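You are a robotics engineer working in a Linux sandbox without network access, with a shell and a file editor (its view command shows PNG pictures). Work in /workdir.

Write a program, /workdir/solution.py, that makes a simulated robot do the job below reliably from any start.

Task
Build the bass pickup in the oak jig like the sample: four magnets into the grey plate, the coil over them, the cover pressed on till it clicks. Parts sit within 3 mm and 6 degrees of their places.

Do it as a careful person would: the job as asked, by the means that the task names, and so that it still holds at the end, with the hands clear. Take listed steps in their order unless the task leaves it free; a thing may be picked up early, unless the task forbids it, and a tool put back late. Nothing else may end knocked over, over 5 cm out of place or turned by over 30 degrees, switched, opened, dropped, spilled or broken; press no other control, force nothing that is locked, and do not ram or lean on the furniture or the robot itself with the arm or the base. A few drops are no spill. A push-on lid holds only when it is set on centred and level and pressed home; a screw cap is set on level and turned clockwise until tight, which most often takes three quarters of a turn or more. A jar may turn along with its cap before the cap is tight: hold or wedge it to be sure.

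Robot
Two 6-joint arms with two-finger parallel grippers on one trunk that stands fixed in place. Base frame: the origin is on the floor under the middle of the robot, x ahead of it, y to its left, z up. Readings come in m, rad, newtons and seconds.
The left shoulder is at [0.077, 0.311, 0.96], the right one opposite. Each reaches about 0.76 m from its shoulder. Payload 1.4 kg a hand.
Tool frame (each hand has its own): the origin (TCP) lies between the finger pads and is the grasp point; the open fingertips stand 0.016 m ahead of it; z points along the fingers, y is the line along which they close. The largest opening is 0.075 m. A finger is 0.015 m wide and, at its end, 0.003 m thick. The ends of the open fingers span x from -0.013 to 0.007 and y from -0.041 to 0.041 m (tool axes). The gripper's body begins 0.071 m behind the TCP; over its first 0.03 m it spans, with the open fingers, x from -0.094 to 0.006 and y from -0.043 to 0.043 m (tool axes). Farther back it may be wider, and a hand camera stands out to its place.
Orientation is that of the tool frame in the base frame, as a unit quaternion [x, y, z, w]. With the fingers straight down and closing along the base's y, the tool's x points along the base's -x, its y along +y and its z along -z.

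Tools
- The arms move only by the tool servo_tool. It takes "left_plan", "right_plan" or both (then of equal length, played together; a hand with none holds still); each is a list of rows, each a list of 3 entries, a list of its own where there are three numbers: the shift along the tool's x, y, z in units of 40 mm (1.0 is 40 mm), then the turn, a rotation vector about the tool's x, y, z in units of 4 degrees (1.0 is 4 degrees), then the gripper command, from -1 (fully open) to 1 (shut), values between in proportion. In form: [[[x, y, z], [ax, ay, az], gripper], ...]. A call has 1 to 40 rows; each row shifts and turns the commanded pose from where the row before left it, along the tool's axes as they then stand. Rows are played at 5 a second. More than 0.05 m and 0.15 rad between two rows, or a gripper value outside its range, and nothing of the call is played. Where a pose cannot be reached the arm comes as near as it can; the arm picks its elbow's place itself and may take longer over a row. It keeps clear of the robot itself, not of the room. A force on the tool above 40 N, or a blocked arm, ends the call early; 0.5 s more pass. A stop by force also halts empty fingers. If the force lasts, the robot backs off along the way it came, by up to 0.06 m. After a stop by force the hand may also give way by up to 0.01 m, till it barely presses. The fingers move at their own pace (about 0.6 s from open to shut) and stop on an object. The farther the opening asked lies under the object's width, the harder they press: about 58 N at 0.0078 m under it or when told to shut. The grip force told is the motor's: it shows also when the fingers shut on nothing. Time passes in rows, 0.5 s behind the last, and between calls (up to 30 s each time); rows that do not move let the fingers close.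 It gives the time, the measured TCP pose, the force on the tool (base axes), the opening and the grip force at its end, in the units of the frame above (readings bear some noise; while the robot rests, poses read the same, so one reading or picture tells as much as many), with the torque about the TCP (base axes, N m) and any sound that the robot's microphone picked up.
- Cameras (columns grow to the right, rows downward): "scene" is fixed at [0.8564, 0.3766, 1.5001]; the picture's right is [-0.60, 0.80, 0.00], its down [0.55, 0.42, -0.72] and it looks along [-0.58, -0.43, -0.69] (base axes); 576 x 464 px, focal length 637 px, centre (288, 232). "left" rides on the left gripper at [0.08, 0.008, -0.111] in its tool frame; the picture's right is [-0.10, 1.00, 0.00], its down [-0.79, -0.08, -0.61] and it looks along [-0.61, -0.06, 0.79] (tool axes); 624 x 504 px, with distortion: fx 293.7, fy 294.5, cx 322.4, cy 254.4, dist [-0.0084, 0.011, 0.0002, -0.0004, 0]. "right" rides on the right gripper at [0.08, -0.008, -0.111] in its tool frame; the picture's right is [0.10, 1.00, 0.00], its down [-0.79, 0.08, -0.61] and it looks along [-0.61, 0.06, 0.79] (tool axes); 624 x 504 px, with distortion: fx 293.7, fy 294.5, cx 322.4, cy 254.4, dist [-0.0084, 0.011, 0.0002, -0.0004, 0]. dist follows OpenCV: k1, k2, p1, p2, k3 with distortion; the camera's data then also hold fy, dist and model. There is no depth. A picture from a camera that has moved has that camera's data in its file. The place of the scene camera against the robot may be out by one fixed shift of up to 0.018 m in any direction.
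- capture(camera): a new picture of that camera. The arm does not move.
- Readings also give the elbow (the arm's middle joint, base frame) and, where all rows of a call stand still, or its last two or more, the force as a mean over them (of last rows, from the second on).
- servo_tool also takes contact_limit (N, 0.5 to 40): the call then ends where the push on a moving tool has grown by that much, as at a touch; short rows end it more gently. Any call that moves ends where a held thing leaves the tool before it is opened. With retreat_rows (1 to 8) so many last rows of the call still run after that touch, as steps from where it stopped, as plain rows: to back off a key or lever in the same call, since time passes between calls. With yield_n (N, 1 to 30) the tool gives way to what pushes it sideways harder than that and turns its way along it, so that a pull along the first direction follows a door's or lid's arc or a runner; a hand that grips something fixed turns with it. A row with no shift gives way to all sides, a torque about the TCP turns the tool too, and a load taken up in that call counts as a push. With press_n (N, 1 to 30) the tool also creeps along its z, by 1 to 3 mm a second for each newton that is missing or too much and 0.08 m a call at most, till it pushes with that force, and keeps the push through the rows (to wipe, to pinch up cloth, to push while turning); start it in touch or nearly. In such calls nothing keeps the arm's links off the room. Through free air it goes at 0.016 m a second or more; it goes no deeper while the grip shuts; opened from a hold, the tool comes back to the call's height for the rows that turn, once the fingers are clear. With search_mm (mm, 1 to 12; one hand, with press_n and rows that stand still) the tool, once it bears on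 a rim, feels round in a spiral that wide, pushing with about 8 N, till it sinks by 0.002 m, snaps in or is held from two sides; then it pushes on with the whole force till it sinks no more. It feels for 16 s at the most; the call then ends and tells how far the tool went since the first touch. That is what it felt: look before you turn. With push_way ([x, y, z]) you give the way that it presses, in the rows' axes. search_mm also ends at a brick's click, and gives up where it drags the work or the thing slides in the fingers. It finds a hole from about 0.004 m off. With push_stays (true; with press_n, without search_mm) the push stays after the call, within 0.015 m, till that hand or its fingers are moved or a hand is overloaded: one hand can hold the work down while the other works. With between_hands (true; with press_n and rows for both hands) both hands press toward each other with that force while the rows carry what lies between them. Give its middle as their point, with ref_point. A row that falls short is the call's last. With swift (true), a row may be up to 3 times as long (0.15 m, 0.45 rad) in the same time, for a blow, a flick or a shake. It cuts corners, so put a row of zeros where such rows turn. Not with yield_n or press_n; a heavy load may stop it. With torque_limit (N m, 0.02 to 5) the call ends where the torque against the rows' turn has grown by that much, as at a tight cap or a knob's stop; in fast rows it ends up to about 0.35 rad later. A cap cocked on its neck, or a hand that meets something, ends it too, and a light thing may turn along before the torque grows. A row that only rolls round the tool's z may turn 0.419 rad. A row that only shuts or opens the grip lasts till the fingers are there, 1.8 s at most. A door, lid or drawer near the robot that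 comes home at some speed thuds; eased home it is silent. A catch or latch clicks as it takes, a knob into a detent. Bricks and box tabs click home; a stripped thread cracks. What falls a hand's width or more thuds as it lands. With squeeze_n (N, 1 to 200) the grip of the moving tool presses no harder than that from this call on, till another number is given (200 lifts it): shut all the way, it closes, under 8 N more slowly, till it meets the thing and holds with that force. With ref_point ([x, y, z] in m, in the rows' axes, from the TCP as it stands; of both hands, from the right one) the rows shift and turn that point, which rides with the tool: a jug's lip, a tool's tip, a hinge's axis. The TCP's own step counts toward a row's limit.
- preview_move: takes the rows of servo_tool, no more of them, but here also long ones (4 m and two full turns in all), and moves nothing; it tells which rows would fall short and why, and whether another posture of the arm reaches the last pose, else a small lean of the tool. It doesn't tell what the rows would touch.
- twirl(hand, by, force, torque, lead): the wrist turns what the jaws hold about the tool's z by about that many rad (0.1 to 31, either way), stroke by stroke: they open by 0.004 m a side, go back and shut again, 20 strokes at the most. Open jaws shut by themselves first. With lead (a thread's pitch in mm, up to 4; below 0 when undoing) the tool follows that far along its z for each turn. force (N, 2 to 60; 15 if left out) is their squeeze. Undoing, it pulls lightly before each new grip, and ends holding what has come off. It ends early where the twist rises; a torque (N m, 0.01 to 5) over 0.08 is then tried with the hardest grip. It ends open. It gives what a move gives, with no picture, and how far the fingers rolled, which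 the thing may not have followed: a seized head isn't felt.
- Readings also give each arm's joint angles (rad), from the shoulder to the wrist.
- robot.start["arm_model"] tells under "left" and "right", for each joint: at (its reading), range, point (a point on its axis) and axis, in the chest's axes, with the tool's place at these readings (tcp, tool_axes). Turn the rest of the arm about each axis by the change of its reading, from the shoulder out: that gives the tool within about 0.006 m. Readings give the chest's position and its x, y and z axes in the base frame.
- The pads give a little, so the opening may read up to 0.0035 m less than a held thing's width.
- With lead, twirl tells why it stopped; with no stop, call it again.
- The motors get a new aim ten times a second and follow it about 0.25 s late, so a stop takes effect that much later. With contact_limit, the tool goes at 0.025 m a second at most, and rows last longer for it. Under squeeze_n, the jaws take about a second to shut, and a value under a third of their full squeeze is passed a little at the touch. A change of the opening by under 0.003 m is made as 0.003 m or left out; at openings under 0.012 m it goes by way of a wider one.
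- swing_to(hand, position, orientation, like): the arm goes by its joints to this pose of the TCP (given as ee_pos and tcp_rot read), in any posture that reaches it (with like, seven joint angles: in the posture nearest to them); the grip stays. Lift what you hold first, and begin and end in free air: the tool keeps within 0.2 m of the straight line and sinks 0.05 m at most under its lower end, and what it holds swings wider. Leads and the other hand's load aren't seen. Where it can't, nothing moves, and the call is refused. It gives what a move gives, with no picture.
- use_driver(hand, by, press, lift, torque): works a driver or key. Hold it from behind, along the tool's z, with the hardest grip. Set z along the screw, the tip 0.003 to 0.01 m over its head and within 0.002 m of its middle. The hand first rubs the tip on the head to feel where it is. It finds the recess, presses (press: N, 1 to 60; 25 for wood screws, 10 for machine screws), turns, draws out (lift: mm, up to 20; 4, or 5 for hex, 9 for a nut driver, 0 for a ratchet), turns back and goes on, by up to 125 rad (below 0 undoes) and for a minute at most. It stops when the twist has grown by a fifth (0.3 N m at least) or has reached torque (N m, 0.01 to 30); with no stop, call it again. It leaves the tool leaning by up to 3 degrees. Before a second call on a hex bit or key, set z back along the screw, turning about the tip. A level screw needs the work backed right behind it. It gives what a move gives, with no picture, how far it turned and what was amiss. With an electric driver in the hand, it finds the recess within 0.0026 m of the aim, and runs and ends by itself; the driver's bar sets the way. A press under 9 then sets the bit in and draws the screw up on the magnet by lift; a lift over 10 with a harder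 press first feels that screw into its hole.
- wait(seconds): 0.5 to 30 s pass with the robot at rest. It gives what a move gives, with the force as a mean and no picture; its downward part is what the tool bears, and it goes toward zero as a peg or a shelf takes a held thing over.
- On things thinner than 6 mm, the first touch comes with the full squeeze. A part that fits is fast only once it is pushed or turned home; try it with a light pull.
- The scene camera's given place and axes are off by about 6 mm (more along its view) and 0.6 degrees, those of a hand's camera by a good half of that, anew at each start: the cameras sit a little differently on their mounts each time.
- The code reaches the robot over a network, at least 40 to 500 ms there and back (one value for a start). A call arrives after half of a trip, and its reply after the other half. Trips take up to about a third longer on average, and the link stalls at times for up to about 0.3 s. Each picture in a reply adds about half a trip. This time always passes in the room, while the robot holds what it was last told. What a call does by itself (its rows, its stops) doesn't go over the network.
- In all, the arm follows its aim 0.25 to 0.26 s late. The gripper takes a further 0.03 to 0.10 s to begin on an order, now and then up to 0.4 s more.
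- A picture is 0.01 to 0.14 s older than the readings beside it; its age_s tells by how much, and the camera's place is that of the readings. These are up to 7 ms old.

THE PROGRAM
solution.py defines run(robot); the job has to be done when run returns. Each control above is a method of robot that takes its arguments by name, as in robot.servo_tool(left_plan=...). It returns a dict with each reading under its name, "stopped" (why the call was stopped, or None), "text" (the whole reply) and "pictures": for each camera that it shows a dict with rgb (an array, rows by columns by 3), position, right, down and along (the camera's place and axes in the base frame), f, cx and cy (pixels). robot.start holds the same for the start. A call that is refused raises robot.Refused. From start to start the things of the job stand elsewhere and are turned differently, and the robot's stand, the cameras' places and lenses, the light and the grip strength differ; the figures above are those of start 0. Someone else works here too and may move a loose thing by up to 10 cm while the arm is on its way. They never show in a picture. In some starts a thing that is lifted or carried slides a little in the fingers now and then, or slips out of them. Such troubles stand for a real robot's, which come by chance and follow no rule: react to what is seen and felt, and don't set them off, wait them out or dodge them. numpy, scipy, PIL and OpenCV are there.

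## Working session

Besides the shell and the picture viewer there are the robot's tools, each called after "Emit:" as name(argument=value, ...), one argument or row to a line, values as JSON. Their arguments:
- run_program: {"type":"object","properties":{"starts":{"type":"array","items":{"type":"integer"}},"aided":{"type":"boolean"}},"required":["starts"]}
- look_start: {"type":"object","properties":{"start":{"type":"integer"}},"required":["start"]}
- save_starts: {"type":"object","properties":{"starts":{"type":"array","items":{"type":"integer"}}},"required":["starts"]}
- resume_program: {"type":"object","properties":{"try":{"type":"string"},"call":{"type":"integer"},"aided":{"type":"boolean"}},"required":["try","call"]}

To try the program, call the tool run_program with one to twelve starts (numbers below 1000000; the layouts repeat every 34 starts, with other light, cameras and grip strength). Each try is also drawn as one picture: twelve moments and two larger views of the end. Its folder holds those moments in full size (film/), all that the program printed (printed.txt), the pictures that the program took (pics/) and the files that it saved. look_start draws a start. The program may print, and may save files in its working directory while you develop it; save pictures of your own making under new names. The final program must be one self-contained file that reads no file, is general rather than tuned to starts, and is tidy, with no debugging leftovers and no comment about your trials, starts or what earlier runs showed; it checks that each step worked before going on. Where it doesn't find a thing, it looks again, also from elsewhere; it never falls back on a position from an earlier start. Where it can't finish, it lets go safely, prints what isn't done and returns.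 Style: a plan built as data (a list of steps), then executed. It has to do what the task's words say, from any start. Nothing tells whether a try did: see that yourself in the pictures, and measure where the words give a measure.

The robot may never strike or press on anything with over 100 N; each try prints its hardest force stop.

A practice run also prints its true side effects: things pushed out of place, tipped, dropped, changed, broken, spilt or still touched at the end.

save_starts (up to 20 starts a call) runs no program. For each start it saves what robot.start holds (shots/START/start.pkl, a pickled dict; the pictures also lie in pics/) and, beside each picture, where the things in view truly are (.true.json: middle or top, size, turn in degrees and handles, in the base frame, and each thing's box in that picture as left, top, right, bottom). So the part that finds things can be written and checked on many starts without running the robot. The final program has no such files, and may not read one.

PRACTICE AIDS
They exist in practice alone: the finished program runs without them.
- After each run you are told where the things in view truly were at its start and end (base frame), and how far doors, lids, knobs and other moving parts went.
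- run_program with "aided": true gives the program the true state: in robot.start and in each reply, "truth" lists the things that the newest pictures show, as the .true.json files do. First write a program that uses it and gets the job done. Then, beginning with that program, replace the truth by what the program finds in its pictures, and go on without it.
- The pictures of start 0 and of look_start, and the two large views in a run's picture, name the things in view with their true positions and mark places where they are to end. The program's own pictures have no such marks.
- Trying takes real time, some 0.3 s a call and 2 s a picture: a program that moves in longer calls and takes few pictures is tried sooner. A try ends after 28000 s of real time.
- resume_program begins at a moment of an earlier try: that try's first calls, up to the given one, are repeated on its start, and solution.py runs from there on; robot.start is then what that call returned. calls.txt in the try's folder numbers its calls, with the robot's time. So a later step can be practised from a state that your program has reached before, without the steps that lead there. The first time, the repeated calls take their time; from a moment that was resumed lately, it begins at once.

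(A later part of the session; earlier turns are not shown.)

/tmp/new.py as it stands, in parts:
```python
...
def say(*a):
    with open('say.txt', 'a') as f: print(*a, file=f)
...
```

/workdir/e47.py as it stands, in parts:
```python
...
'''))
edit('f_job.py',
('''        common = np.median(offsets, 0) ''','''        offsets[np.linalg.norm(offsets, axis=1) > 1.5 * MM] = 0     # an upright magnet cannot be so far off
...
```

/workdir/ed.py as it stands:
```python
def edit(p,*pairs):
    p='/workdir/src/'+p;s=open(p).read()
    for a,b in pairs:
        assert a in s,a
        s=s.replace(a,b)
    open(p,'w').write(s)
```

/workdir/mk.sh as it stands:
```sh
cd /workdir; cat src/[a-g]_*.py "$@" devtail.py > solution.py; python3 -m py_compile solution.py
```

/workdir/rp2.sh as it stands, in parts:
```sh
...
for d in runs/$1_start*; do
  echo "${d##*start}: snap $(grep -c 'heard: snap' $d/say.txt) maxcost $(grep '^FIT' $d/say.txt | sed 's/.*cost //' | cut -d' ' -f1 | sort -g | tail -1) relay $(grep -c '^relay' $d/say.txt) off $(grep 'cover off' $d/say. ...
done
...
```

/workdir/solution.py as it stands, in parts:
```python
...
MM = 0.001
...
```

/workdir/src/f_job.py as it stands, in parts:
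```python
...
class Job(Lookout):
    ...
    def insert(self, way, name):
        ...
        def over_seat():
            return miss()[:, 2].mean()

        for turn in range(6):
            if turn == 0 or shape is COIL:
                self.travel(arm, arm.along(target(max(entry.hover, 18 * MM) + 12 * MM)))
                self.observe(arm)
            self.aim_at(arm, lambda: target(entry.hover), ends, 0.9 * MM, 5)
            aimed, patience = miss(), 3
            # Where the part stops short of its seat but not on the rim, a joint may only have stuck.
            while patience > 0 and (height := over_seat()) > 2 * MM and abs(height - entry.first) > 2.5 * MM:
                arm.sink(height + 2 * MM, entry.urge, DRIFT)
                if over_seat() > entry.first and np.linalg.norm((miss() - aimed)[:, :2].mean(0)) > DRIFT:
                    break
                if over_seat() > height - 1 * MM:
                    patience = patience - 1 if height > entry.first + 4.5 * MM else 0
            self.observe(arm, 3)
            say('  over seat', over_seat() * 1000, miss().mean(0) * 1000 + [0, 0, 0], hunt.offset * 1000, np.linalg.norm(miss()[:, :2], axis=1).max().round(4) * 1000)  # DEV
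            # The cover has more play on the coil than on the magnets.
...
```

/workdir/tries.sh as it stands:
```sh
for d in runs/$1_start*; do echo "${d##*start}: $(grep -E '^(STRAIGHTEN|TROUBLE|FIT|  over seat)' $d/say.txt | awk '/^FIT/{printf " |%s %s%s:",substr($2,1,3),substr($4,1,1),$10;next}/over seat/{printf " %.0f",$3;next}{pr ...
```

Emit:
run_program(
  starts=[371,342,354,367],
  aided=true,
)

```text
start 371: the program ran to its end; ended at 645 s after 360 calls; force stops 0; side effects: none; picture: runs/060_start371/film.png
truly, at the start (base frame, m): copper coil middle [0.325, -0.166, 0.806], turned -150.0 degrees; rod magnet middle [0.449, 0.124, 0.81], turned -170.0 degrees; rod magnet middle [0.335, -0.009, 0.81], turned 10.0 degrees; rod magnet middle [0.303, -0.01, 0.81], turned 100.0 degrees; rod magnet middle [0.303, -0.063, 0.81], turned 73.0 degrees; black pickup cover middle [0.326, 0.033, 0.808], turned 2.0 degrees; mounted sample pickup middle [0.43, -0.2, 0.814], turned -90.0 degrees; grey bobbin plate middle [0.435, -0.05, 0.817], turned -90.0 degrees; ink pad lid middle [0.535, -0.115, 0.814], turned to -0.0 degrees (shut 0.0, open 115.0); black ink pad middle [0.537, -0.115, 0.806], turned -90.0 degrees; white index card middle [0.58, 0.31, 0.8], turned -90.0 degrees; rubber stamp middle [0.55, -0.01, 0.839], turned -90.0 degrees; maple finish sample middle [0.62, 0.17, 0.806], turned -86.0 degrees; mahogany offcut middle [0.63, -0.24, 0.822], turned -90.0 degrees
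truly, at the end (base frame, m): copper coil middle [0.434, -0.05, 0.827], turned -90.0 degrees; rod magnet middle [0.435, -0.079, 0.826], turned -138.0 degrees; rod magnet middle [0.435, -0.06, 0.826], turned -21.0 degrees; rod magnet middle [0.435, -0.023, 0.826], turned 102.0 degrees; rod magnet middle [0.435, -0.042, 0.826], turned -137.0 degrees; black pickup cover middle [0.326, 0.033, 0.808], turned 2.0 degrees; grey bobbin plate middle [0.435, -0.051, 0.817], turned -90.0 degrees; rubber stamp middle [0.55, -0.01, 0.839], turned -90.0 degrees; ink pad lid middle [0.535, -0.115, 0.814], turned to -0.0 degrees (shut 0.0, open 115.0); black ink pad middle [0.537, -0.115, 0.806], turned -90.0 degrees; mounted sample pickup middle [0.43, -0.2, 0.814], turned -90.0 degrees; mahogany offcut middle [0.63, -0.24, 0.822], turned -90.0 degrees; open wax tin middle [0.71, 0.0, 0.81], turned -105.0 degrees; maple finish sample middle [0.62, 0.17, 0.806], turned -86.0 degrees; white index card middle [0.58, 0.31, 0.8], turned -90.0 degrees
truly, parts that move: ink pad lid turns from 0 (shut) to 115 (open) degrees: -0 at the start, -0 to -0 on the way, -0 at the end; control plate volume knob turns from 0 (shut) to 300 (open) degrees: 0 at the start, 0 to 0 on the way, 0 at the end
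Trouble: the coil is not in the fingers
l': raise KeyError('stop')
                       ^^^^^^^^^^^^^^^^^^^^^^
KeyError: 'stop'

start 342: the program ran to its end; ended at 920 s after 508 calls; force stops 0; side effects: none; picture: runs/060_start342/film.png
truly, at the start (base frame, m): copper coil middle [0.556, 0.178, 0.806], turned 14.0 degrees; rod magnet middle [0.484, 0.166, 0.81], turned -90.0 degrees; rod magnet middle [0.422, 0.052, 0.81], turned 74.0 degrees; rod magnet middle [0.396, -0.105, 0.81], turned 89.0 degrees; rod magnet middle [0.419, -0.047, 0.81], turned -42.0 degrees; black pickup cover middle [0.413, 0.147, 0.808], turned 40.0 degrees; mounted sample pickup middle [0.53, -0.15, 0.814], turned -90.0 degrees; grey bobbin plate middle [0.535, 0.0, 0.817], turned -90.0 degrees; ink pad lid middle [0.635, -0.065, 0.814], turned to -0.0 degrees (shut 0.0, open 115.0); black ink pad middle [0.637, -0.065, 0.806], turned -90.0 degrees
truly, at the end (base frame, m): copper coil middle [0.535, 0.001, 0.827], turned -90.0 degrees; rod magnet middle [0.535, -0.028, 0.826], turned -57.0 degrees; rod magnet middle [0.535, 0.028, 0.826], turned 45.0 degrees; rod magnet middle [0.535, -0.009, 0.826], turned 167.0 degrees; rod magnet middle [0.535, 0.01, 0.826], turned 37.0 degrees; black pickup cover middle [0.413, 0.147, 0.808], turned 40.0 degrees; grey bobbin plate middle [0.535, 0.0, 0.817], turned -90.0 degrees; ink pad lid middle [0.635, -0.065, 0.814], turned to -0.0 degrees (shut 0.0, open 115.0); rubber stamp middle [0.65, 0.04, 0.839], turned -90.0 degrees; black ink pad middle [0.637, -0.065, 0.806], turned -90.0 degrees; mounted sample pickup middle [0.53, -0.15, 0.814], turned -90.0 degrees; mahogany offcut middle [0.73, -0.19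, 0.822], turned -90.0 degrees; sanding block middle [0.81, -0.06, 0.815], turned 0.0 degrees; open wax tin middle [0.81, 0.05, 0.81], turned -105.0 degrees; maple finish sample middle [0.72, 0.22, 0.806], turned -86.0 degrees; white index card middle [0.68, 0.36, 0.8], turned -90.0 degrees
truly, parts that move: ink pad lid turns from 0 (shut) to 115 (open) degrees: -0 at the start, -0 to -0 on the way, -0 at the end
Trouble: not all magnets stand upright any more
l': raise KeyError('stop')
                       ^^^^^^^^^^^^^^^^^^^^^^
KeyError: 'stop'

start 354: the program ran to its end; ended at 668 s after 358 calls; force stops 0; side effects: none; picture: runs/060_start354/film.png
truly, at the start (base frame, m): copper coil middle [0.466, 0.069, 0.806], turned -87.0 degrees; rod magnet middle [0.359, -0.181, 0.81], turned 135.0 degrees; rod magnet middle [0.356, 0.041, 0.81], turned 11.0 degrees; rod magnet middle [0.336, -0.151, 0.81], turned -104.0 degrees; rod magnet middle [0.397, -0.051, 0.81], turned 72.0 degrees; black pickup cover middle [0.364, 0.158, 0.808], turned -44.0 degrees; grey bobbin plate middle [0.485, -0.1, 0.817], turned -90.0 degrees; mounted sample pickup middle [0.48, -0.25, 0.814], turned -90.0 degrees; ink pad lid middle [0.585, -0.165, 0.814], turned to -0.0 degrees (shut 0.0, open 115.0); black ink pad middle [0.587, -0.165, 0.806], turned -90.0 degrees; rubber stamp middle [0.6, -0.06, 0.839], turned -90.0 degrees
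truly, at the end (base frame, m): copper coil middle [0.484, -0.101, 0.827], turned -89.0 degrees; rod magnet middle [0.485, -0.109, 0.826], turned -16.0 degrees; rod magnet middle [0.485, -0.128, 0.826], turned 147.0 degrees; rod magnet middle [0.485, -0.09, 0.826], turned 106.0 degrees; rod magnet middle [0.484, -0.071, 0.826], turned 72.0 degrees; black pickup cover middle [0.364, 0.158, 0.808], turned -44.0 degrees; grey bobbin plate middle [0.485, -0.1, 0.817], turned -90.0 degrees; ink pad lid middle [0.585, -0.165, 0.814], turned to -0.0 degrees (shut 0.0, open 115.0); rubber stamp middle [0.6, -0.06, 0.839], turned -90.0 degrees; black ink pad middle [0.587, -0.165, 0.806], turned -90.0 degrees; mounted sample pickup middle [0.48, -0.25, 0.814], turned -90.0 degrees; mahogany offcut middle [0.68, -0.29, 0.822], turned -90.0 degrees; sanding block middle [0.76, -0.16, 0.815], turned 0.0 degrees; open wax tin middle [0.76, -0.05, 0.81], turned -105.0 degrees; maple finish sample middle [0.67, 0.12, 0.806], turned -86.0 degrees; white index card middle [0.63, 0.26, 0.8], turned -90.0 degrees
truly, parts that move: ink pad lid turns from 0 (shut) to 115 (open) degrees: -0 at the start, -0 to -0 on the way, -0 at the end; control plate volume knob turns from 0 (shut) to 300 (open) degrees: 0 at the start, 0 to 0 on the way, 0 at the end
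l': raise KeyError('stop')
                       ^^^^^^^^^^^^^^^^^^^^^^
KeyError: 'stop'

start 367: the program ran to its end; ended at 586 s after 340 calls; force stops 0; side effects: none; picture: runs/060_start367/film.png
truly, at the start (base frame, m): copper coil middle [0.392, -0.05, 0.806], turned 47.0 degrees; rod magnet middle [0.428, 0.076, 0.81], turned -38.0 degrees; rod magnet middle [0.377, 0.125, 0.81], turned 78.0 degrees; rod magnet middle [0.393, 0.041, 0.81], turned 16.0 degrees; rod magnet middle [0.36, 0.227, 0.81], turned 11.0 degrees; black pickup cover middle [0.515, 0.281, 0.808], turned 151.0 degrees; mounted sample pickup middle [0.48, -0.1, 0.814], turned -90.0 degrees; grey bobbin plate middle [0.485, 0.05, 0.817], turned -90.0 degrees; mahogany offcut middle [0.68, -0.14, 0.822], turned -90.0 degrees; ink pad lid middle [0.585, -0.015, 0.814], turned to -0.0 degrees (shut 0.0, open 115.0); black ink pad middle [0.587, -0.015, 0.806], turned -90.0 degrees; rubber stamp middle [0.6, 0.09, 0.839], turned -90.0 degrees
truly, at the end (base frame, m): copper coil middle [0.484, 0.051, 0.827], turned 91.0 degrees; rod magnet middle [0.485, 0.079, 0.826], turned 173.0 degrees; rod magnet middle [0.486, 0.021, 0.826], turned -121.0 degrees; rod magnet middle [0.485, 0.06, 0.826], turned 37.0 degrees; rod magnet middle [0.485, 0.04, 0.826], turned 23.0 degrees; black pickup cover middle [0.515, 0.281, 0.808], turned 151.0 degrees; grey bobbin plate middle [0.485, 0.05, 0.817], turned -89.0 degrees; rubber stamp middle [0.6, 0.09, 0.839], turned -90.0 degrees; ink pad lid middle [0.585, -0.015, 0.814], turned to -0.0 degrees (shut 0.0, open 115.0); black ink pad middle [0.587, -0.015, 0.806], turned -90.0 degrees; mounted sample pickup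 middle [0.48, -0.1, 0.814], turned -90.0 degrees; mahogany offcut middle [0.68, -0.14, 0.822], turned -90.0 degrees; open wax tin middle [0.76, 0.1, 0.81], turned -105.0 degrees; sanding block middle [0.76, -0.01, 0.815], turned 0.0 degrees; maple finish sample middle [0.67, 0.27, 0.806], turned -86.0 degrees; white index card middle [0.63, 0.41, 0.8], turned -90.0 degrees
truly, parts that move: ink pad lid turns from 0 (shut) to 115 (open) degrees: -0 at the start, -0 to -0 on the way, -0 at the end
l': raise KeyError('stop')
                       ^^^^^^^^^^^^^^^^^^^^^^
KeyError: 'stop'
```

```bash
cd /workdir && sh tries.sh 060; for s in 371 342 354 367; do echo "== $s"; grep -E "^  check|^STRAIGHTEN|^TROUBLE" runs/060_start$s/say.txt | sed 's/array//g; s/[()]//g; s/  */ /g' | cut -c1-130; done; grep -h TRUE runs/060_start342/say.txt | grep -o "magnet \[[^]]*\] y[-0-9]* t[1-9][0-9]*" | uniq | head
```

```text
342:  |mag l-30: 0 |mag r-40: 0 |mag r-40: 0 |mag r-40: 1 |coi l-40: 17 18 17 17 17 14 !TROUBLE !STRAIGHTEN |mag r-35: -0 |coi r-40: 2
354:  |mag r10: -1 |mag r10: -1 |mag r10: 0 |mag r5: 6 1 |coi r-25: 16 16 16 16 1
367:  |mag l15: -2 |mag l15: -1 |mag l10: -0 |mag l15: 0 |coi l-15: 18 18 18 16 5
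371:  |mag l15: -1 |mag r20: -0 |mag r15: 5 -0 |mag r-30: 5 1 |coi r0: !TROUBLE |coi r0: 17 17 16 17 4
== 371
TROUBLE the coil is not in the fingers
 check {0: [0.5, 0.4], 1: [0.4, 0.6], 2: [-0.4, 0.3], 3: [-0.3, 0.7]}
 check {0: [0.5, 0.4], 1: [0.4, 0.7], 2: [-0.4, 0.3], 3: [-0.3, 0.7]}
 check {0: [0.5, 0.5], 1: [0.3, 0.7], 2: [-0.3, 0.3], 3: [-0.3, 0.8]}
 check {0: [0.5, 0.5], 1: [0.3, 0.7], 2: [-0.3, 0.4], 3: [-0.3, 0.7]}
== 342
 check {0: [ 0.3, -0.1], 1: [-0.1, 0.1], 2: [ 0. , -0.5], 3: [ 0. , -0.7]}
 check {0: [ 0.3, -0.1], 1: [-0.1, 0.2], 2: [ 0. , -0.4], 3: [ 0. , -0.6]}
 check {0: [ 0.3, -0.1], 1: [-0.1, 0.1], 2: [ 0. , -0.5], 3: [-0.1, -0.7]}
 check {0: [ 0.3, -0.1], 1: [-0.1, 0.2], 2: [ 0. , -0.4], 3: [-0.1, -0.6]}
 check {0: [ 0.2, -0. ], 1: [-0.1, 0.2], 2: [ 0. , -0.4], 3: [-0.1, -0.6]}
 check {0: [1.2, 4.9], 1: [-0. , 0.1], 2: [0.9, 4.8], 3: [-0.2, -0.6]}
TROUBLE not all magnets stand upright any more
STRAIGHTEN 0 [ -1.45 -5. -16. ] [-17.02 4.93 0. ]
== 354
 check {0: [-0.2, -0.3], 1: [0.5, 0.1], 2: [ 0.7, -0. ], 3: [0.3, 0.6]}
 check {0: [-0. , -0.4], 1: [0.5, 0.1], 2: [ 0.7, -0.1], 3: [0.3, 0.5]}
 check {0: [ 0.1, -0.4], 1: [0.5, 0.1], 2: [ 0.7, -0.1], 3: [0.3, 0.5]}
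 check {0: [ 0.2, -0.3], 1: [0.5, 0.1], 2: [ 0.7, -0.1], 3: [0.3, 0.5]}
== 367
 check {0: [-0.3, -0.2], 1: [-0.4, -0.3], 2: [0.5, 0.6], 3: [0.5, 0.5]}
 check {0: [-0.3, -0.2], 1: [-0.4, -0.3], 2: [0.5, 0.6], 3: [0.5, 0.6]}
 check {0: [-0.3, -0.2], 1: [-0.4, -0.3], 2: [0.5, 0.6], 3: [0.5, 0.5]}
 check {0: [-0.3, -0.2], 1: [-0.4, -0.3], 2: [0.5, 0.6], 3: [0.4, 0.6]}
magnet [536, 28, 826] y43 t1
magnet [531, 10, 855] y34 t1
magnet [535, 8, 836] y35 t1
magnet [532, -28, 856] y-60 t1
magnet [536, 28, 826] y43 t1
magnet [535, -10, 826] y168 t1
magnet [536, 28, 826] y44 t1
magnet [536, -10, 827] y168 t1
magnet [536, 28, 826] y44 t1
magnet [536, 9, 826] y35 t1
```

```bash
cd /workdir && awk '/^FIT coil/{p++} p==1' runs/060_start342/say.txt | awk '/TRUE/{t=$0} /over seat/{print; print t} /^FIT|^STRA|  seat/{print}' | sed 's/  */ /g; s/magnet/m/g' | cut -c1-170 | head -20; awk '/^FIT coil/{p++} p==1' runs/060_start342/say.txt | awk '/over seat/{n++} n>=5' | grep -E "TRUE|servo|aim|check|TROUB" | sed 's/  */ /g; s/magnet/m/g; s/F \[.*op/op/' | cut -c1-150 | sed -n 6,34p
```

```text
FIT coil coil left cost 1.56 -0.06 0.58 lean -40 yaws 13 -92 tilt 0 4 0.039 0.039
 seat [-3.21 -3.07 -0.02 0.61 -1.06 0.7 ]
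 over seat 17.15167386134414 [ 1.01 -1.59 17.15] [ 2.9 -0.89] 1.9
 TRUE coil [535, -6, 844] y-91 t5 m [536, 28, 826] y43 t1
 over seat 17.968962205247628 [ 0.38 -0.07 17.97] [ 2.71 -1.16] 0.4
 TRUE coil [534, -5, 844] y-91 t4
 over seat 16.76067448705415 [ 0.31 0.1 16.76] [2.84 0.96] 0.5
 TRUE coil [536, -4, 843] y-91 t5 m [535, -10, 826] y168 t1 m [536, -28, 826] y-60 t0 m [536, 28, 826] y44 t1
 over seat 17.020734069013276 [ 1.39 -0.84 17.02] [-3.71 -0.74] 1.7
 TRUE coil [536, 1, 843] y-90 t4 m [536, -28, 826] y-59 t0
 over seat 17.095283150841468 [ 1.59 -2.61 17.1 ] [-0.8 0. ] 3.1
 TRUE coil [537, -3, 843] y-90 t5 m [536, -10, 827] y168 t1 m [536, 28, 826] y44 t1 m [536, 9, 826] y35 t1
 over seat 13.524754406350647 [ 0.07 -0.83 13.52] [-1. 0.] 0.8
 TRUE coil [535, -2, 840] y-91 t4
STRAIGHTEN 0 [ -1.45 -5. -16. ] [-17.02 4.93 0. ]
FIT m 0 right cost 1.09 -0.12 -0.04 lean -35 yaws 79 79 tilt -17 0 0.0235 0.0235
 seat [ 1.45 1.82 -3.51 0.76 -0.49 0.32]
 over seat -0.1831725210656998 [ 0.07 0.47 -0.18] [-0.75 0. ] 0.5
 TRUE m [535, -28, 826] y-57 t1 m [535, -9, 826] y167 t0 m [535, 10, 826] y37 t0 m [535, 28, 826] y45 t0
 TRUE coil [532, 0, 856] y-91 t4
 #365 t=674.2 servo l 2 [0.5341, 0.0145, 0.869] op 0.0235 50.9 
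 #366 t=676.3 servo l 7 [0.5359, 0.011, 0.861] op 0.0235 50.9 
 TRUE coil [536, 0, 850] y-90 t4
 aim [ 0.05 1.07 -0.48] 1.07 [ 2.79 -17.19 6.92 -12.48 1.5 3.88]
 #368 t=677.9 servo l 2 [0.5339, 0.0144, 0.8707] op 0.0235 51.1 
 #369 t=680.0 servo l 7 [0.5368, 0.0101, 0.8619] op 0.0235 50.8 
 TRUE coil [536, 0, 852] y-90 t4
 aim [0.88 0.37 0.55] 0.91 [ 3.74 -19.37 10.7 -16.99 1.42 5.61]
 #371 t=681.5 servo l 2 [0.5347, 0.0138, 0.874] op 0.0235 51.3 
 #372 t=683.6 servo l 7 [0.5361, 0.0109, 0.8627] op 0.0235 51.1 
 aim [0.51 1.21 1.43] 1.21 [ 4.51 -20.35 13.25 -18.1 2.11 5.76]
 #374 t=685.1 servo l 2 [0.5365, 0.0135, 0.8745] op 0.0235 51.1 
 #375 t=687.2 servo l 7 [0.5355, 0.0103, 0.8563] op 0.0235 50.3 
 TRUE coil [535, 0, 846] y-91 t4
 aim [-0.31 0.77 -4.71] 0.7699999999999999 [ 5.2 -17.92 11.18 -17.25 0.77 4.15]
 #377 t=688.7 servo l 2 [0.5346, 0.0137, 0.8691] op 0.0235 50.7 
 #378 t=690.8 servo l 7 [0.5364, 0.0091, 0.8609] op 0.0235 50.9 
 TRUE coil [536, -1, 850] y-91 t4
 aim [ 0.45 -0.7 -0.1 ] 0.7 [ 5.25 -21.36 10.48 -16.51 -0.18 6.03]
 #380 t=692.3 servo l 2 [0.5364, 0.009, 0.8608] op 0.0235 51.4 
 #381 t=693.4 servo l 2 [0.5369, 0.0087, 0.8606] op 0.0235 51.2 
 #382 t=694.6 servo l 2 [0.5368, 0.0085, 0.8607] op 0.0235 51.0 
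 #383 t=695.7 servo l 2 [0.537, 0.0084, 0.8582] op 0.0235 51.4 
 #384 t=696.9 servo l 2 [0.5363, 0.009, 0.8569] op 0.0235 50.7 
 #385 t=698.0 servo l 2 [0.5357, 0.009, 0.8542] op 0.0235 51.0 
 #386 t=699.1 servo l 2 [0.5358, 0.0089, 0.8541] op 0.0235 50.9 
 #387 t=700.2 servo l 2 [0.5357, 0.0088, 0.8532] op 0.0235 51.0 
 #388 t=701.3 servo l 2 [0.535, 0.009, 0.8503] op 0.0235 51.2 
```

```bash
cd /workdir && python3 - <<'P'
from ed import edit
edit('f_job.py',
('''(height := over_seat()) > 2 * MM and abs(height - entry.first) > 2.5 * MM:''','''(height := over_seat()) > 2 * MM and not -1 * MM < height - entry.first < 2.5 * MM:'''))
P
sh mk.sh && cp solution.py old/sol_061.py
```

```text
(no output)
```

Emit:
run_program(
  starts=[375,376,377,378,379,380,381,382],
  aided=true,
)

```text
start 375: the program ran to its end; ended at 552 s after 305 calls; force stops 0; side effects: none; picture: runs/061_start375/film.png
truly, at the start (base frame, m): copper coil middle [0.396, -0.198, 0.806], turned -103.0 degrees; rod magnet middle [0.474, 0.018, 0.81], turned -48.0 degrees; rod magnet middle [0.433, 0.078, 0.81], turned -58.0 degrees; rod magnet middle [0.306, -0.097, 0.81], turned -66.0 degrees; rod magnet middle [0.428, -0.118, 0.81], turned 161.0 degrees; black pickup cover middle [0.373, -0.086, 0.808], turned 102.0 degrees; grey bobbin plate middle [0.485, -0.15, 0.817], turned -90.0 degrees; mounted sample pickup middle [0.48, -0.3, 0.814], turned -90.0 degrees; ink pad lid middle [0.585, -0.215, 0.814], turned to -0.0 degrees (shut 0.0, open 115.0); black ink pad middle [0.587, -0.215, 0.806], turned -90.0 degrees; rubber stamp middle [0.6, -0.11, 0.839], turned -90.0 degrees; white index card middle [0.63, 0.21, 0.8], turned -90.0 degrees
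truly, at the end (base frame, m): copper coil middle [0.484, -0.149, 0.827], turned -91.0 degrees; rod magnet middle [0.485, -0.14, 0.826], turned -105.0 degrees; rod magnet middle [0.485, -0.121, 0.826], turned -16.0 degrees; rod magnet middle [0.484, -0.178, 0.826], turned -57.0 degrees; rod magnet middle [0.484, -0.159, 0.826], turned 139.0 degrees; black pickup cover middle [0.485, -0.15, 0.829], turned 90.0 degrees; mounted sample pickup middle [0.48, -0.3, 0.814], turned -90.0 degrees
truly, parts that move: ink pad lid turns from 0 (shut) to 115 (open) degrees: -0 at the start, -0 to -0 on the way, -0 at the end

start 376: the program ran to its end; ended at 887 s after 531 calls; force stops 0; side effects: none; picture: runs/061_start376/film.png
truly, at the start (base frame, m): copper coil middle [0.556, 0.178, 0.806], turned 14.0 degrees; rod magnet middle [0.484, 0.166, 0.81], turned -90.0 degrees; rod magnet middle [0.422, 0.052, 0.81], turned 74.0 degrees; rod magnet middle [0.396, -0.105, 0.81], turned 89.0 degrees; rod magnet middle [0.419, -0.047, 0.81], turned -42.0 degrees; black pickup cover middle [0.413, 0.147, 0.808], turned 40.0 degrees; mounted sample pickup middle [0.53, -0.15, 0.814], turned -90.0 degrees
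truly, at the end (base frame, m): copper coil middle [0.536, 0.0, 0.827], turned -90.0 degrees; rod magnet middle [0.536, -0.028, 0.826], turned -60.0 degrees; rod magnet middle [0.535, 0.028, 0.826], turned 103.0 degrees; rod magnet middle [0.536, -0.009, 0.826], turned 167.0 degrees; rod magnet middle [0.536, 0.01, 0.826], turned 36.0 degrees; black pickup cover middle [0.535, 0.0, 0.829], turned 90.0 degrees
truly, parts that move: ink pad lid turns from 0 (shut) to 115 (open) degrees: -0 at the start, -0 to -0 on the way, -0 at the end
Trouble: the coil does not go in

start 377: the program ran to its end; ended at 940 s after 496 calls; force stops 0; side effects: none; picture: runs/061_start377/film.png
truly, at the start (base frame, m): copper coil middle [0.566, 0.171, 0.806], turned 83.0 degrees; rod magnet middle [0.419, 0.13, 0.81], turned -180.0 degrees; rod magnet middle [0.372, 0.097, 0.81], turned 40.0 degrees; rod magnet middle [0.409, -0.002, 0.81], turned 165.0 degrees; rod magnet middle [0.443, -0.241, 0.81], turned -58.0 degrees; black pickup cover middle [0.442, -0.045, 0.808], turned -172.0 degrees; grey bobbin plate middle [0.535, -0.05, 0.817], turned -90.0 degrees; mounted sample pickup middle [0.53, -0.2, 0.814], turned -90.0 degrees; ink pad lid middle [0.635, -0.115, 0.814], turned to -0.0 degrees (shut 0.0, open 115.0); black ink pad middle [0.637, -0.115, 0.806], turned -90.0 degrees
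truly, at the end (base frame, m): copper coil middle [0.536, -0.049, 0.827], turned 90.0 degrees; rod magnet middle [0.536, -0.078, 0.826], turned -131.0 degrees; rod magnet middle [0.536, -0.04, 0.826], turned 106.0 degrees; rod magnet middle [0.536, -0.021, 0.826], turned -163.0 degrees; rod magnet middle [0.536, -0.059, 0.826], turned -41.0 degrees; black pickup cover middle [0.535, -0.05, 0.829], turned -90.0 degrees
truly, parts that move: ink pad lid turns from 0 (shut) to 115 (open) degrees: -0 at the start, -0 to -0 on the way, -0 at the end; control plate volume knob turns from 0 (shut) to 300 (open) degrees: 0 at the start, 0 to 0 on the way, 0 at the end; control plate tone knob turns from 0 (shut) to 300 (open) degrees: 0 at the start, 0 to 0 on the way, 0 at the end
Trouble: the coil is not in the fingers
Trouble: the coil is no longer where it was

start 378: the program ran to its end; ended at 774 s after 335 calls; force stops 0; side effects: none; picture: runs/061_start378/film.png
truly, at the start (base frame, m): copper coil middle [0.458, 0.086, 0.806], turned 154.0 degrees; rod magnet middle [0.313, 0.065, 0.81], turned -119.0 degrees; rod magnet middle [0.373, -0.177, 0.81], turned 71.0 degrees; rod magnet middle [0.496, -0.029, 0.81], turned -16.0 degrees; rod magnet middle [0.363, -0.123, 0.81], turned 26.0 degrees; black pickup cover middle [0.342, -0.019, 0.808], turned 86.0 degrees; mounted sample pickup middle [0.43, -0.2, 0.814], turned -90.0 degrees; grey bobbin plate middle [0.435, -0.05, 0.817], turned -90.0 degrees; ink pad lid middle [0.535, -0.115, 0.814], turned to -0.0 degrees (shut 0.0, open 115.0); black ink pad middle [0.537, -0.115, 0.806], turned -90.0 degrees; white index card middle [0.58, 0.31, 0.8], turned -90.0 degrees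; rubber stamp middle [0.55, -0.01, 0.839], turned -90.0 degrees; mahogany offcut middle [0.63, -0.24, 0.822], turned -90.0 degrees; maple finish sample middle [0.62, 0.17, 0.806], turned -86.0 degrees
truly, at the end (base frame, m): copper coil middle [0.436, -0.05, 0.827], turned 90.0 degrees; rod magnet middle [0.436, -0.059, 0.826], turned -161.0 degrees; rod magnet middle [0.436, -0.04, 0.826], turned -119.0 degrees; rod magnet middle [0.436, -0.078, 0.826], turned -26.0 degrees; rod magnet middle [0.436, -0.021, 0.826], turned -141.0 degrees; black pickup cover middle [0.435, -0.05, 0.829], turned 90.0 degrees; mounted sample pickup middle [0.43, -0.2, 0.814], turned -90.0 degrees
truly, parts that move: ink pad lid turns from 0 (shut) to 115 (open) degrees: -0 at the start, -0 to -0 on the way, -0 at the end; control plate volume knob turns from 0 (shut) to 300 (open) degrees: 0 at the start, 0 to 0 on the way, 0 at the end
Trouble: a cover is no longer where it was

start 379: the program ran to its end; ended at 692 s after 376 calls; force stops 0; side effects: none; picture: runs/061_start379/film.png
truly, at the start (base frame, m): copper coil middle [0.404, -0.144, 0.806], turned 63.0 degrees; rod magnet middle [0.466, -0.205, 0.81], turned -117.0 degrees; rod magnet middle [0.372, -0.03, 0.81], turned 150.0 degrees; rod magnet middle [0.581, 0.008, 0.81], turned 66.0 degrees; rod magnet middle [0.421, -0.066, 0.81], turned 115.0 degrees; black pickup cover middle [0.521, -0.045, 0.808], turned -163.0 degrees; mounted sample pickup middle [0.53, -0.3, 0.814], turned -90.0 degrees; grey bobbin plate middle [0.535, -0.15, 0.817], turned -90.0 degrees; ink pad lid middle [0.635, -0.215, 0.814], turned to -0.0 degrees (shut 0.0, open 115.0); black ink pad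 middle [0.637, -0.215, 0.806], turned -90.0 degrees; rubber stamp middle [0.65, -0.11, 0.839], turned -90.0 degrees; white index card middle [0.68, 0.21, 0.8], turned -90.0 degrees
truly, at the end (base frame, m): rod magnet middle [0.535, -0.121, 0.826], turned -122.0 degrees; rod magnet middle [0.535, -0.14, 0.826], turned -73.0 degrees; rod magnet middle [0.535, -0.178, 0.826], turned 128.0 degrees; rod magnet middle [0.535, -0.159, 0.826], turned 82.0 degrees; black pickup cover middle [0.535, -0.15, 0.829], turned -91.0 degrees; mounted sample pickup middle [0.53, -0.3, 0.814], turned -90.0 degrees
truly, parts that move: ink pad lid turns from 0 (shut) to 115 (open) degrees: -0 at the start, -0 to -0 on the way, -0 at the end
Trouble: the coil is not in the fingers

start 380: the program ran to its end; ended at 995 s after 507 calls; force stops 0; side effects: none; picture: runs/061_start380/film.png
truly, at the start (base frame, m): copper coil middle [0.436, 0.044, 0.806], turned -115.0 degrees; rod magnet middle [0.503, 0.139, 0.81], turned -90.0 degrees; rod magnet middle [0.459, 0.137, 0.81], turned -77.0 degrees; rod magnet middle [0.423, -0.065, 0.81], turned -14.0 degrees; rod magnet middle [0.435, -0.131, 0.81], turned 8.0 degrees; black pickup cover middle [0.442, 0.256, 0.808], turned -123.0 degrees; mounted sample pickup middle [0.53, -0.1, 0.814], turned -90.0 degrees; grey bobbin plate middle [0.535, 0.05, 0.817], turned -90.0 degrees; ink pad lid middle [0.635, -0.015, 0.814], turned to -0.0 degrees (shut 0.0, open 115.0); black ink pad middle [0.637, -0.015, 0.806], turned -90.0 degrees
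truly, at the end (base frame, m): copper coil middle [0.537, 0.049, 0.827], turned -90.0 degrees; rod magnet middle [0.536, 0.021, 0.826], turned -41.0 degrees; rod magnet middle [0.536, 0.04, 0.826], turned -74.0 degrees; rod magnet middle [0.536, 0.059, 0.826], turned 12.0 degrees; rod magnet middle [0.536, 0.078, 0.826], turned -18.0 degrees; black pickup cover middle [0.536, 0.049, 0.829], turned 90.0 degrees
truly, parts that move: ink pad lid turns from 0 (shut) to 115 (open) degrees: -0 at the start, -0 to -0 on the way, -0 at the end
Trouble: the coil does not go in

start 381: the program ran to its end; ended at 749 s after 394 calls; force stops 0; side effects: none; picture: runs/061_start381/film.png
truly, at the start (base frame, m): copper coil middle [0.383, -0.115, 0.806], turned -2.0 degrees; rod magnet middle [0.398, -0.072, 0.81], turned 60.0 degrees; rod magnet middle [0.478, -0.05, 0.81], turned 156.0 degrees; rod magnet middle [0.436, -0.072, 0.81], turned -112.0 degrees; rod magnet middle [0.365, 0.028, 0.81], turned 86.0 degrees; black pickup cover middle [0.498, 0.144, 0.808], turned 174.0 degrees; mounted sample pickup middle [0.53, -0.2, 0.814], turned -90.0 degrees; grey bobbin plate middle [0.535, -0.05, 0.817], turned -90.0 degrees; ink pad lid middle [0.635, -0.115, 0.814], turned to -0.0 degrees (shut 0.0, open 115.0); black ink pad middle [0.637, -0.115, 0.806], turned -90.0 degrees; rubber stamp middle [0.65, -0.01, 0.839], turned -90.0 degrees
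truly, at the end (base frame, m): copper coil middle [0.535, -0.049, 0.827], turned 90.0 degrees; rod magnet middle [0.535, -0.041, 0.826], turned -152.0 degrees; rod magnet middle [0.536, -0.022, 0.826], turned 179.0 degrees; rod magnet middle [0.535, -0.06, 0.826], turned -30.0 degrees; black pickup cover middle [0.535, -0.05, 0.829], turned 90.0 degrees
truly, parts that move: ink pad lid turns from 0 (shut) to 115 (open) degrees: -0 at the start, -0 to -0 on the way, -0 at the end

start 382: the program ran to its end; ended at 660 s after 357 calls; force stops 0; side effects: none; picture: runs/061_start382/film.png
truly, at the start (base frame, m): copper coil middle [0.498, 0.141, 0.806], turned 48.0 degrees; rod magnet middle [0.524, 0.043, 0.81], turned -168.0 degrees; rod magnet middle [0.397, 0.037, 0.81], turned -35.0 degrees; rod magnet middle [0.509, 0.206, 0.81], turned 53.0 degrees; rod magnet middle [0.401, 0.108, 0.81], turned 170.0 degrees; black pickup cover middle [0.408, -0.064, 0.808], turned 63.0 degrees; grey bobbin plate middle [0.535, -0.05, 0.817], turned -90.0 degrees; mounted sample pickup middle [0.53, -0.2, 0.814], turned -90.0 degrees; ink pad lid middle [0.635, -0.115, 0.814], turned to -0.0 degrees (shut 0.0, open 115.0); black ink pad middle [0.637, -0.115, 0.806], turned -90.0 degrees; rubber stamp middle [0.65, -0.01, 0.839], turned -90.0 degrees
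truly, at the end (base frame, m): copper coil middle [0.536, -0.05, 0.827], turned 91.0 degrees; rod magnet middle [0.535, -0.022, 0.826], turned 152.0 degrees; rod magnet middle [0.535, -0.04, 0.826], turned 85.0 degrees; rod magnet middle [0.536, -0.078, 0.826], turned -30.0 degrees; rod magnet middle [0.535, -0.059, 0.826], turned 140.0 degrees; black pickup cover middle [0.535, -0.05, 0.829], turned 91.0 degrees
truly, parts that move: ink pad lid turns from 0 (shut) to 115 (open) degrees: -0 at the start, -0 to -0 on the way, -0 at the end
```

```bash
cd /workdir && sh tries.sh 061 | sed 's/|mag [lr]-*[0-9]*://g' | cut -c1-200
```

```text
375:   -1  -0  -0  4 -1 |coi r0: 1 |cov r0: 1
376:   0  0  1  4 -1 |coi l-40: 18 17 17 19 16 17 !TROUBLE |coi r25: 1 |cov r-40: 2
377:   -0  -1  -1  0 !TROUBLE !TROUBLE |coi l-40: 16 20 16 1 |cov r-40: 2
378:   !TROUBLE  -1  -0  0  0 |coi l-20: 1 |cov r0: 2
379:   5 -0  0  -0  0 |coi r5: !TROUBLE |coi r5: 1 |cov r-20: 2
380:   -0  5 5 -0  5 -0  0 |coi l25: 19 24 24 24 25 24 !TROUBLE |coi l30: 4 |cov l30: 4
381:   0  0  1  0 |coi r-35: 17 2 |cov l-40: 16 3 2
382:   0  4 -1  0  2 |coi r-40: 2 |cov r-40: 1
```

```bash
cd /workdir && for s in 380 376; do awk '/^FIT coil/{p++} p==1' runs/061_start$s/say.txt | awk '/TRUE.*coil/{t=$0} /over seat/{print; print t} /^FIT|^STRA|  seat/{print}' | sed 's/  */ /g; s/magnet.*//g' | cut -c1-120 | head -14; done;  awk '/^FIT coil/{p++} p==1' runs/061_start380/say.txt | awk '/over seat/{n++} n==1' | grep -E "TRUE.*coil|servo|aim" | sed 's/  */ /g; s/magnet.*//g; s/op .*//' | cut -c1-110 | tail -14
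```

```text
FIT coil coil left cost 0.37 -0.04 0.32 lean 25 yaws 64 88 tilt 0 0 0.039 0.039
 seat [-5.09 0.81 -0.5 -0.81 -0.55 0.2 ]
 over seat 19.184893256894764 [ 2.41 -2.23 19.18] [0.55 0. ] 3.3
 TRUE coil [538, 50, 844] y-90 t2 
 over seat 24.275044992619343 [ 1.38 -3.31 24.28] [0.6 0.2] 3.7
 TRUE coil [537, 49, 846] y-91 t5 
 over seat 24.031967855547233 [ 0.26 -4.42 24.03] [2. 0.2] 4.5
 TRUE coil [536, 50, 845] y-91 t4 
 over seat 24.32176893929722 [ 0.03 -3.54 24.32] [-0.6 0.4] 3.6
 TRUE coil [535, 48, 845] y-90 t5 
 over seat 24.62291424821661 [-0.31 -2.93 24.62] [ 2.8 -0.2] 2.9
 TRUE coil [535, 52, 846] y-90 t5 
 over seat 24.191470069186817 [-0.04 -2.66 24.19] [ 3.4 -0.2] 2.7
 TRUE coil [536, 53, 846] y-90 t4 
FIT coil coil left cost 1.44 -0.06 0.45 lean -40 yaws 12 -91 tilt 0 4 0.039 0.039
 seat [ 3.19 -1.05 -4.42 -0.55 -2.76 -0.18]
 over seat 18.183807173212664 [-0.01 -0.55 18.18] [-0.84 0. ] 0.6
 TRUE coil [536, -3, 845] y-89 t5
 over seat 17.474993004808315 [ 0.59 -0.8 17.47] [-1.2 -0.2] 1.0
 TRUE coil [536, -3, 844] y-89 t5
 over seat 16.753191787305333 [ 1.8 -1.72 16.75] [-1.2 -0.4] 2.6
 TRUE coil [537, -4, 843] y-89 t5 
 over seat 19.078718619045365 [-1. 0.79 19.08] [-1.2 -0.4] 1.3
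 TRUE coil [534, -1, 846] y-89 t4
 over seat 16.22742565798374 [ 0.8 -1.14 16.23] [ 0.2 -0.4] 1.4
 TRUE coil [536, -5, 843] y-89 t5 
 over seat 16.992495349308967 [ 1.05 -0.38 16.99] [ 0.2 -0.4] 1.1
 TRUE coil [536, -4, 844] y-90 t4
 TRUE coil [451, 100, 866] y32 t9 
 #259 t=561.1 servo l 40 [0.533, 0.0561, 0.8639] F [-5.8, 0.6, -0.1] 
 TRUE coil [530, 53, 850] y-91 t6
 #261 t=562.7 servo l 2 [0.5356, 0.0586, 0.8754] F [2.0, -1.4, -2.9] 
 #262 t=564.9 servo l 7 [0.5372, 0.0534, 0.86] F [-1.8, 1.1, 1.7] 
 TRUE coil [536, 53, 847] y-91 t6 
 aim [ 0.56 -0.33 0.73] 0.66 [ 7.65 25.88 -17.23 1.64 -1.45 2.93]
 #264 t=566.4 servo l 2 [0.5375, 0.0531, 0.8599] F [-2.8, 1.1, 1.5] 
 #265 t=567.5 servo l 2 [0.5373, 0.0523, 0.8597] F [2.3, -0.5, 3.3] 
 #266 t=568.7 servo l 2 [0.5373, 0.0521, 0.8596] F [0.1, 0.1, 2.7] 
 #267 t=569.8 servo l 2 [0.5375, 0.052, 0.8595] F [-0.6, 0.2, 3.0] 
 #268 t=571.0 servo l 2 [0.5375, 0.051, 0.8586] F [-1.9, 0.8, 1.9] 
 #269 t=572.1 servo l 2 [0.5376, 0.0508, 0.8585] F [-0.3, -0.2, 2.8] 
 TRUE coil [537, 49, 846] y-91 t5 
```

```bash
cd /workdir && cat > t59.py <<'P'
import re,sys,glob,numpy as np,collections
kind=sys.argv[1];R=[]
for f in sorted(glob.glob('runs/0[3-9]*/say.txt')):
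    if int(f[5:8])<37: continue
    T={};on=False;cur=None;mags={}
    for l in open(f):
        if l.startswith('FIT'):
            w=l.split();on=w[1]==kind
            if on: cur=dict(run=f[5:8]+f[14:17],lean=float(w[9]),yaw=float(w[12]),tilt=float(w[15]),h=[],e=[]);R.append(cur)
        if 'TRUE' in l:
            for n,c,t in re.findall(r'(\w+) (\[[^\]]*\]) y-?\d+ t(\d+)',l): 
                T[n]=np.array(eval(c),float)
        if on and l.startswith('  over seat'):
            v=[float(x) for x in re.findall(r'-?\d+\.?\d*(?:e-?\d+)?',l)];cur['h'].append(v[0])
            if kind in T and 'plate' in T and v[0]>9 and len(v)>=6:
                a=np.radians(cur['yaw']);ax=np.array([[np.cos(a),np.sin(a)],[-np.sin(a),np.cos(a)]])
                cur['e'].append(np.r_[ax@(T[kind][:2]-T['plate'][:2]-v[1:3])-v[4:6],T[kind][2]-(827 if kind=='coil' else 829)-v[0]])
first={'coil':13,'cover':9.5}[kind]
for lo,hi in ((-41,-33),(-33,-18),(-18,8),(8,41)):
    S=[r for r in R if lo<r['lean']<=hi and r['h'] and r['run'][:3]!='060'];n=[sum(h>first for h in r['h']) for r in S]
    print((lo,hi),len(S),'fails',np.bincount(n,minlength=7))
    print('    ',' '.join('%s%s'%(r['run'][3:],np.median(r['e'],0).round(1).tolist()) for r in R if lo<r['lean']<=hi and len(r['e'])>=2).replace(' ',''))
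P
python3 t59.py coil; python3 t59.py cover
```

```text
(-41, -33) 35 fails [17  6  4  4  0  1  3]
     306[1.2,-0.3,-1.1]314[2.9,-0.2,-0.3]342[1.2,0.1,-1.1]342[3.0,-0.7,-0.9]342[2.0,-0.4,-0.3]342[-0.9,0.8,0.6]326[-0.3,0.5,1.0]349[-0.1,-1.6,-0.4]360[2.6,0.1,1.1]342[1.7,0.0,-0.9]376[3.2,-0.3,-0.2]377[-0.3,-0.0,1.3]
(-33, -18) 10 fails [6 1 1 1 0 0 1]
     310[0.8,0.7,-1.9]335[-1.0,-0.6,0.0]354[0.6,-1.0,-0.3]
(-18, 8) 18 fails [16  2  0  0  0  0  0]
     367[-0.3,-0.8,-0.3]371[0.3,0.2,-0.7]
(8, 41) 15 fails [11  2  1  0  0  0  1]
     312[-2.1,-0.3,-2.6]380[2.1,-0.4,-5.4]
(-41, -33) 34 fails [20  8  1  2  1  1  0  0  1]
     313[0.9,1.1,-0.7]275[1.2,1.0,-2.8]313[-0.3,0.1,-0.8]
(-33, -18) 10 fails [9 1 0 0 0 0 0]
     
(-18, 8) 18 fails [16  1  1  0  0  0  0]
     
(8, 41) 27 fails [20  4  2  0  0  0  1]
     327[2.2,1.5,1.9]275[1.3,0.4,0.1]358[-3.4,0.7,-4.0]
```

```bash
cd /workdir && (for d in runs/061_*; do echo "${d##*/} sol_061.py"; done; echo "060_start342 sol_060.py"; echo "060_start354 sol_060.py") | OMP_NUM_THREADS=1 timeout 570 xargs -P2 -L1 python3 dump2.py 2>&1 | grep -v Trouble | tr '\n' ';'
```

```text
061_start375 25;061_start376 67;061_start378 26;061_start377 52;061_start379 34;061_start380 71;061_start381 45;061_start382 38;060_start342 72;060_start354 49;
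```

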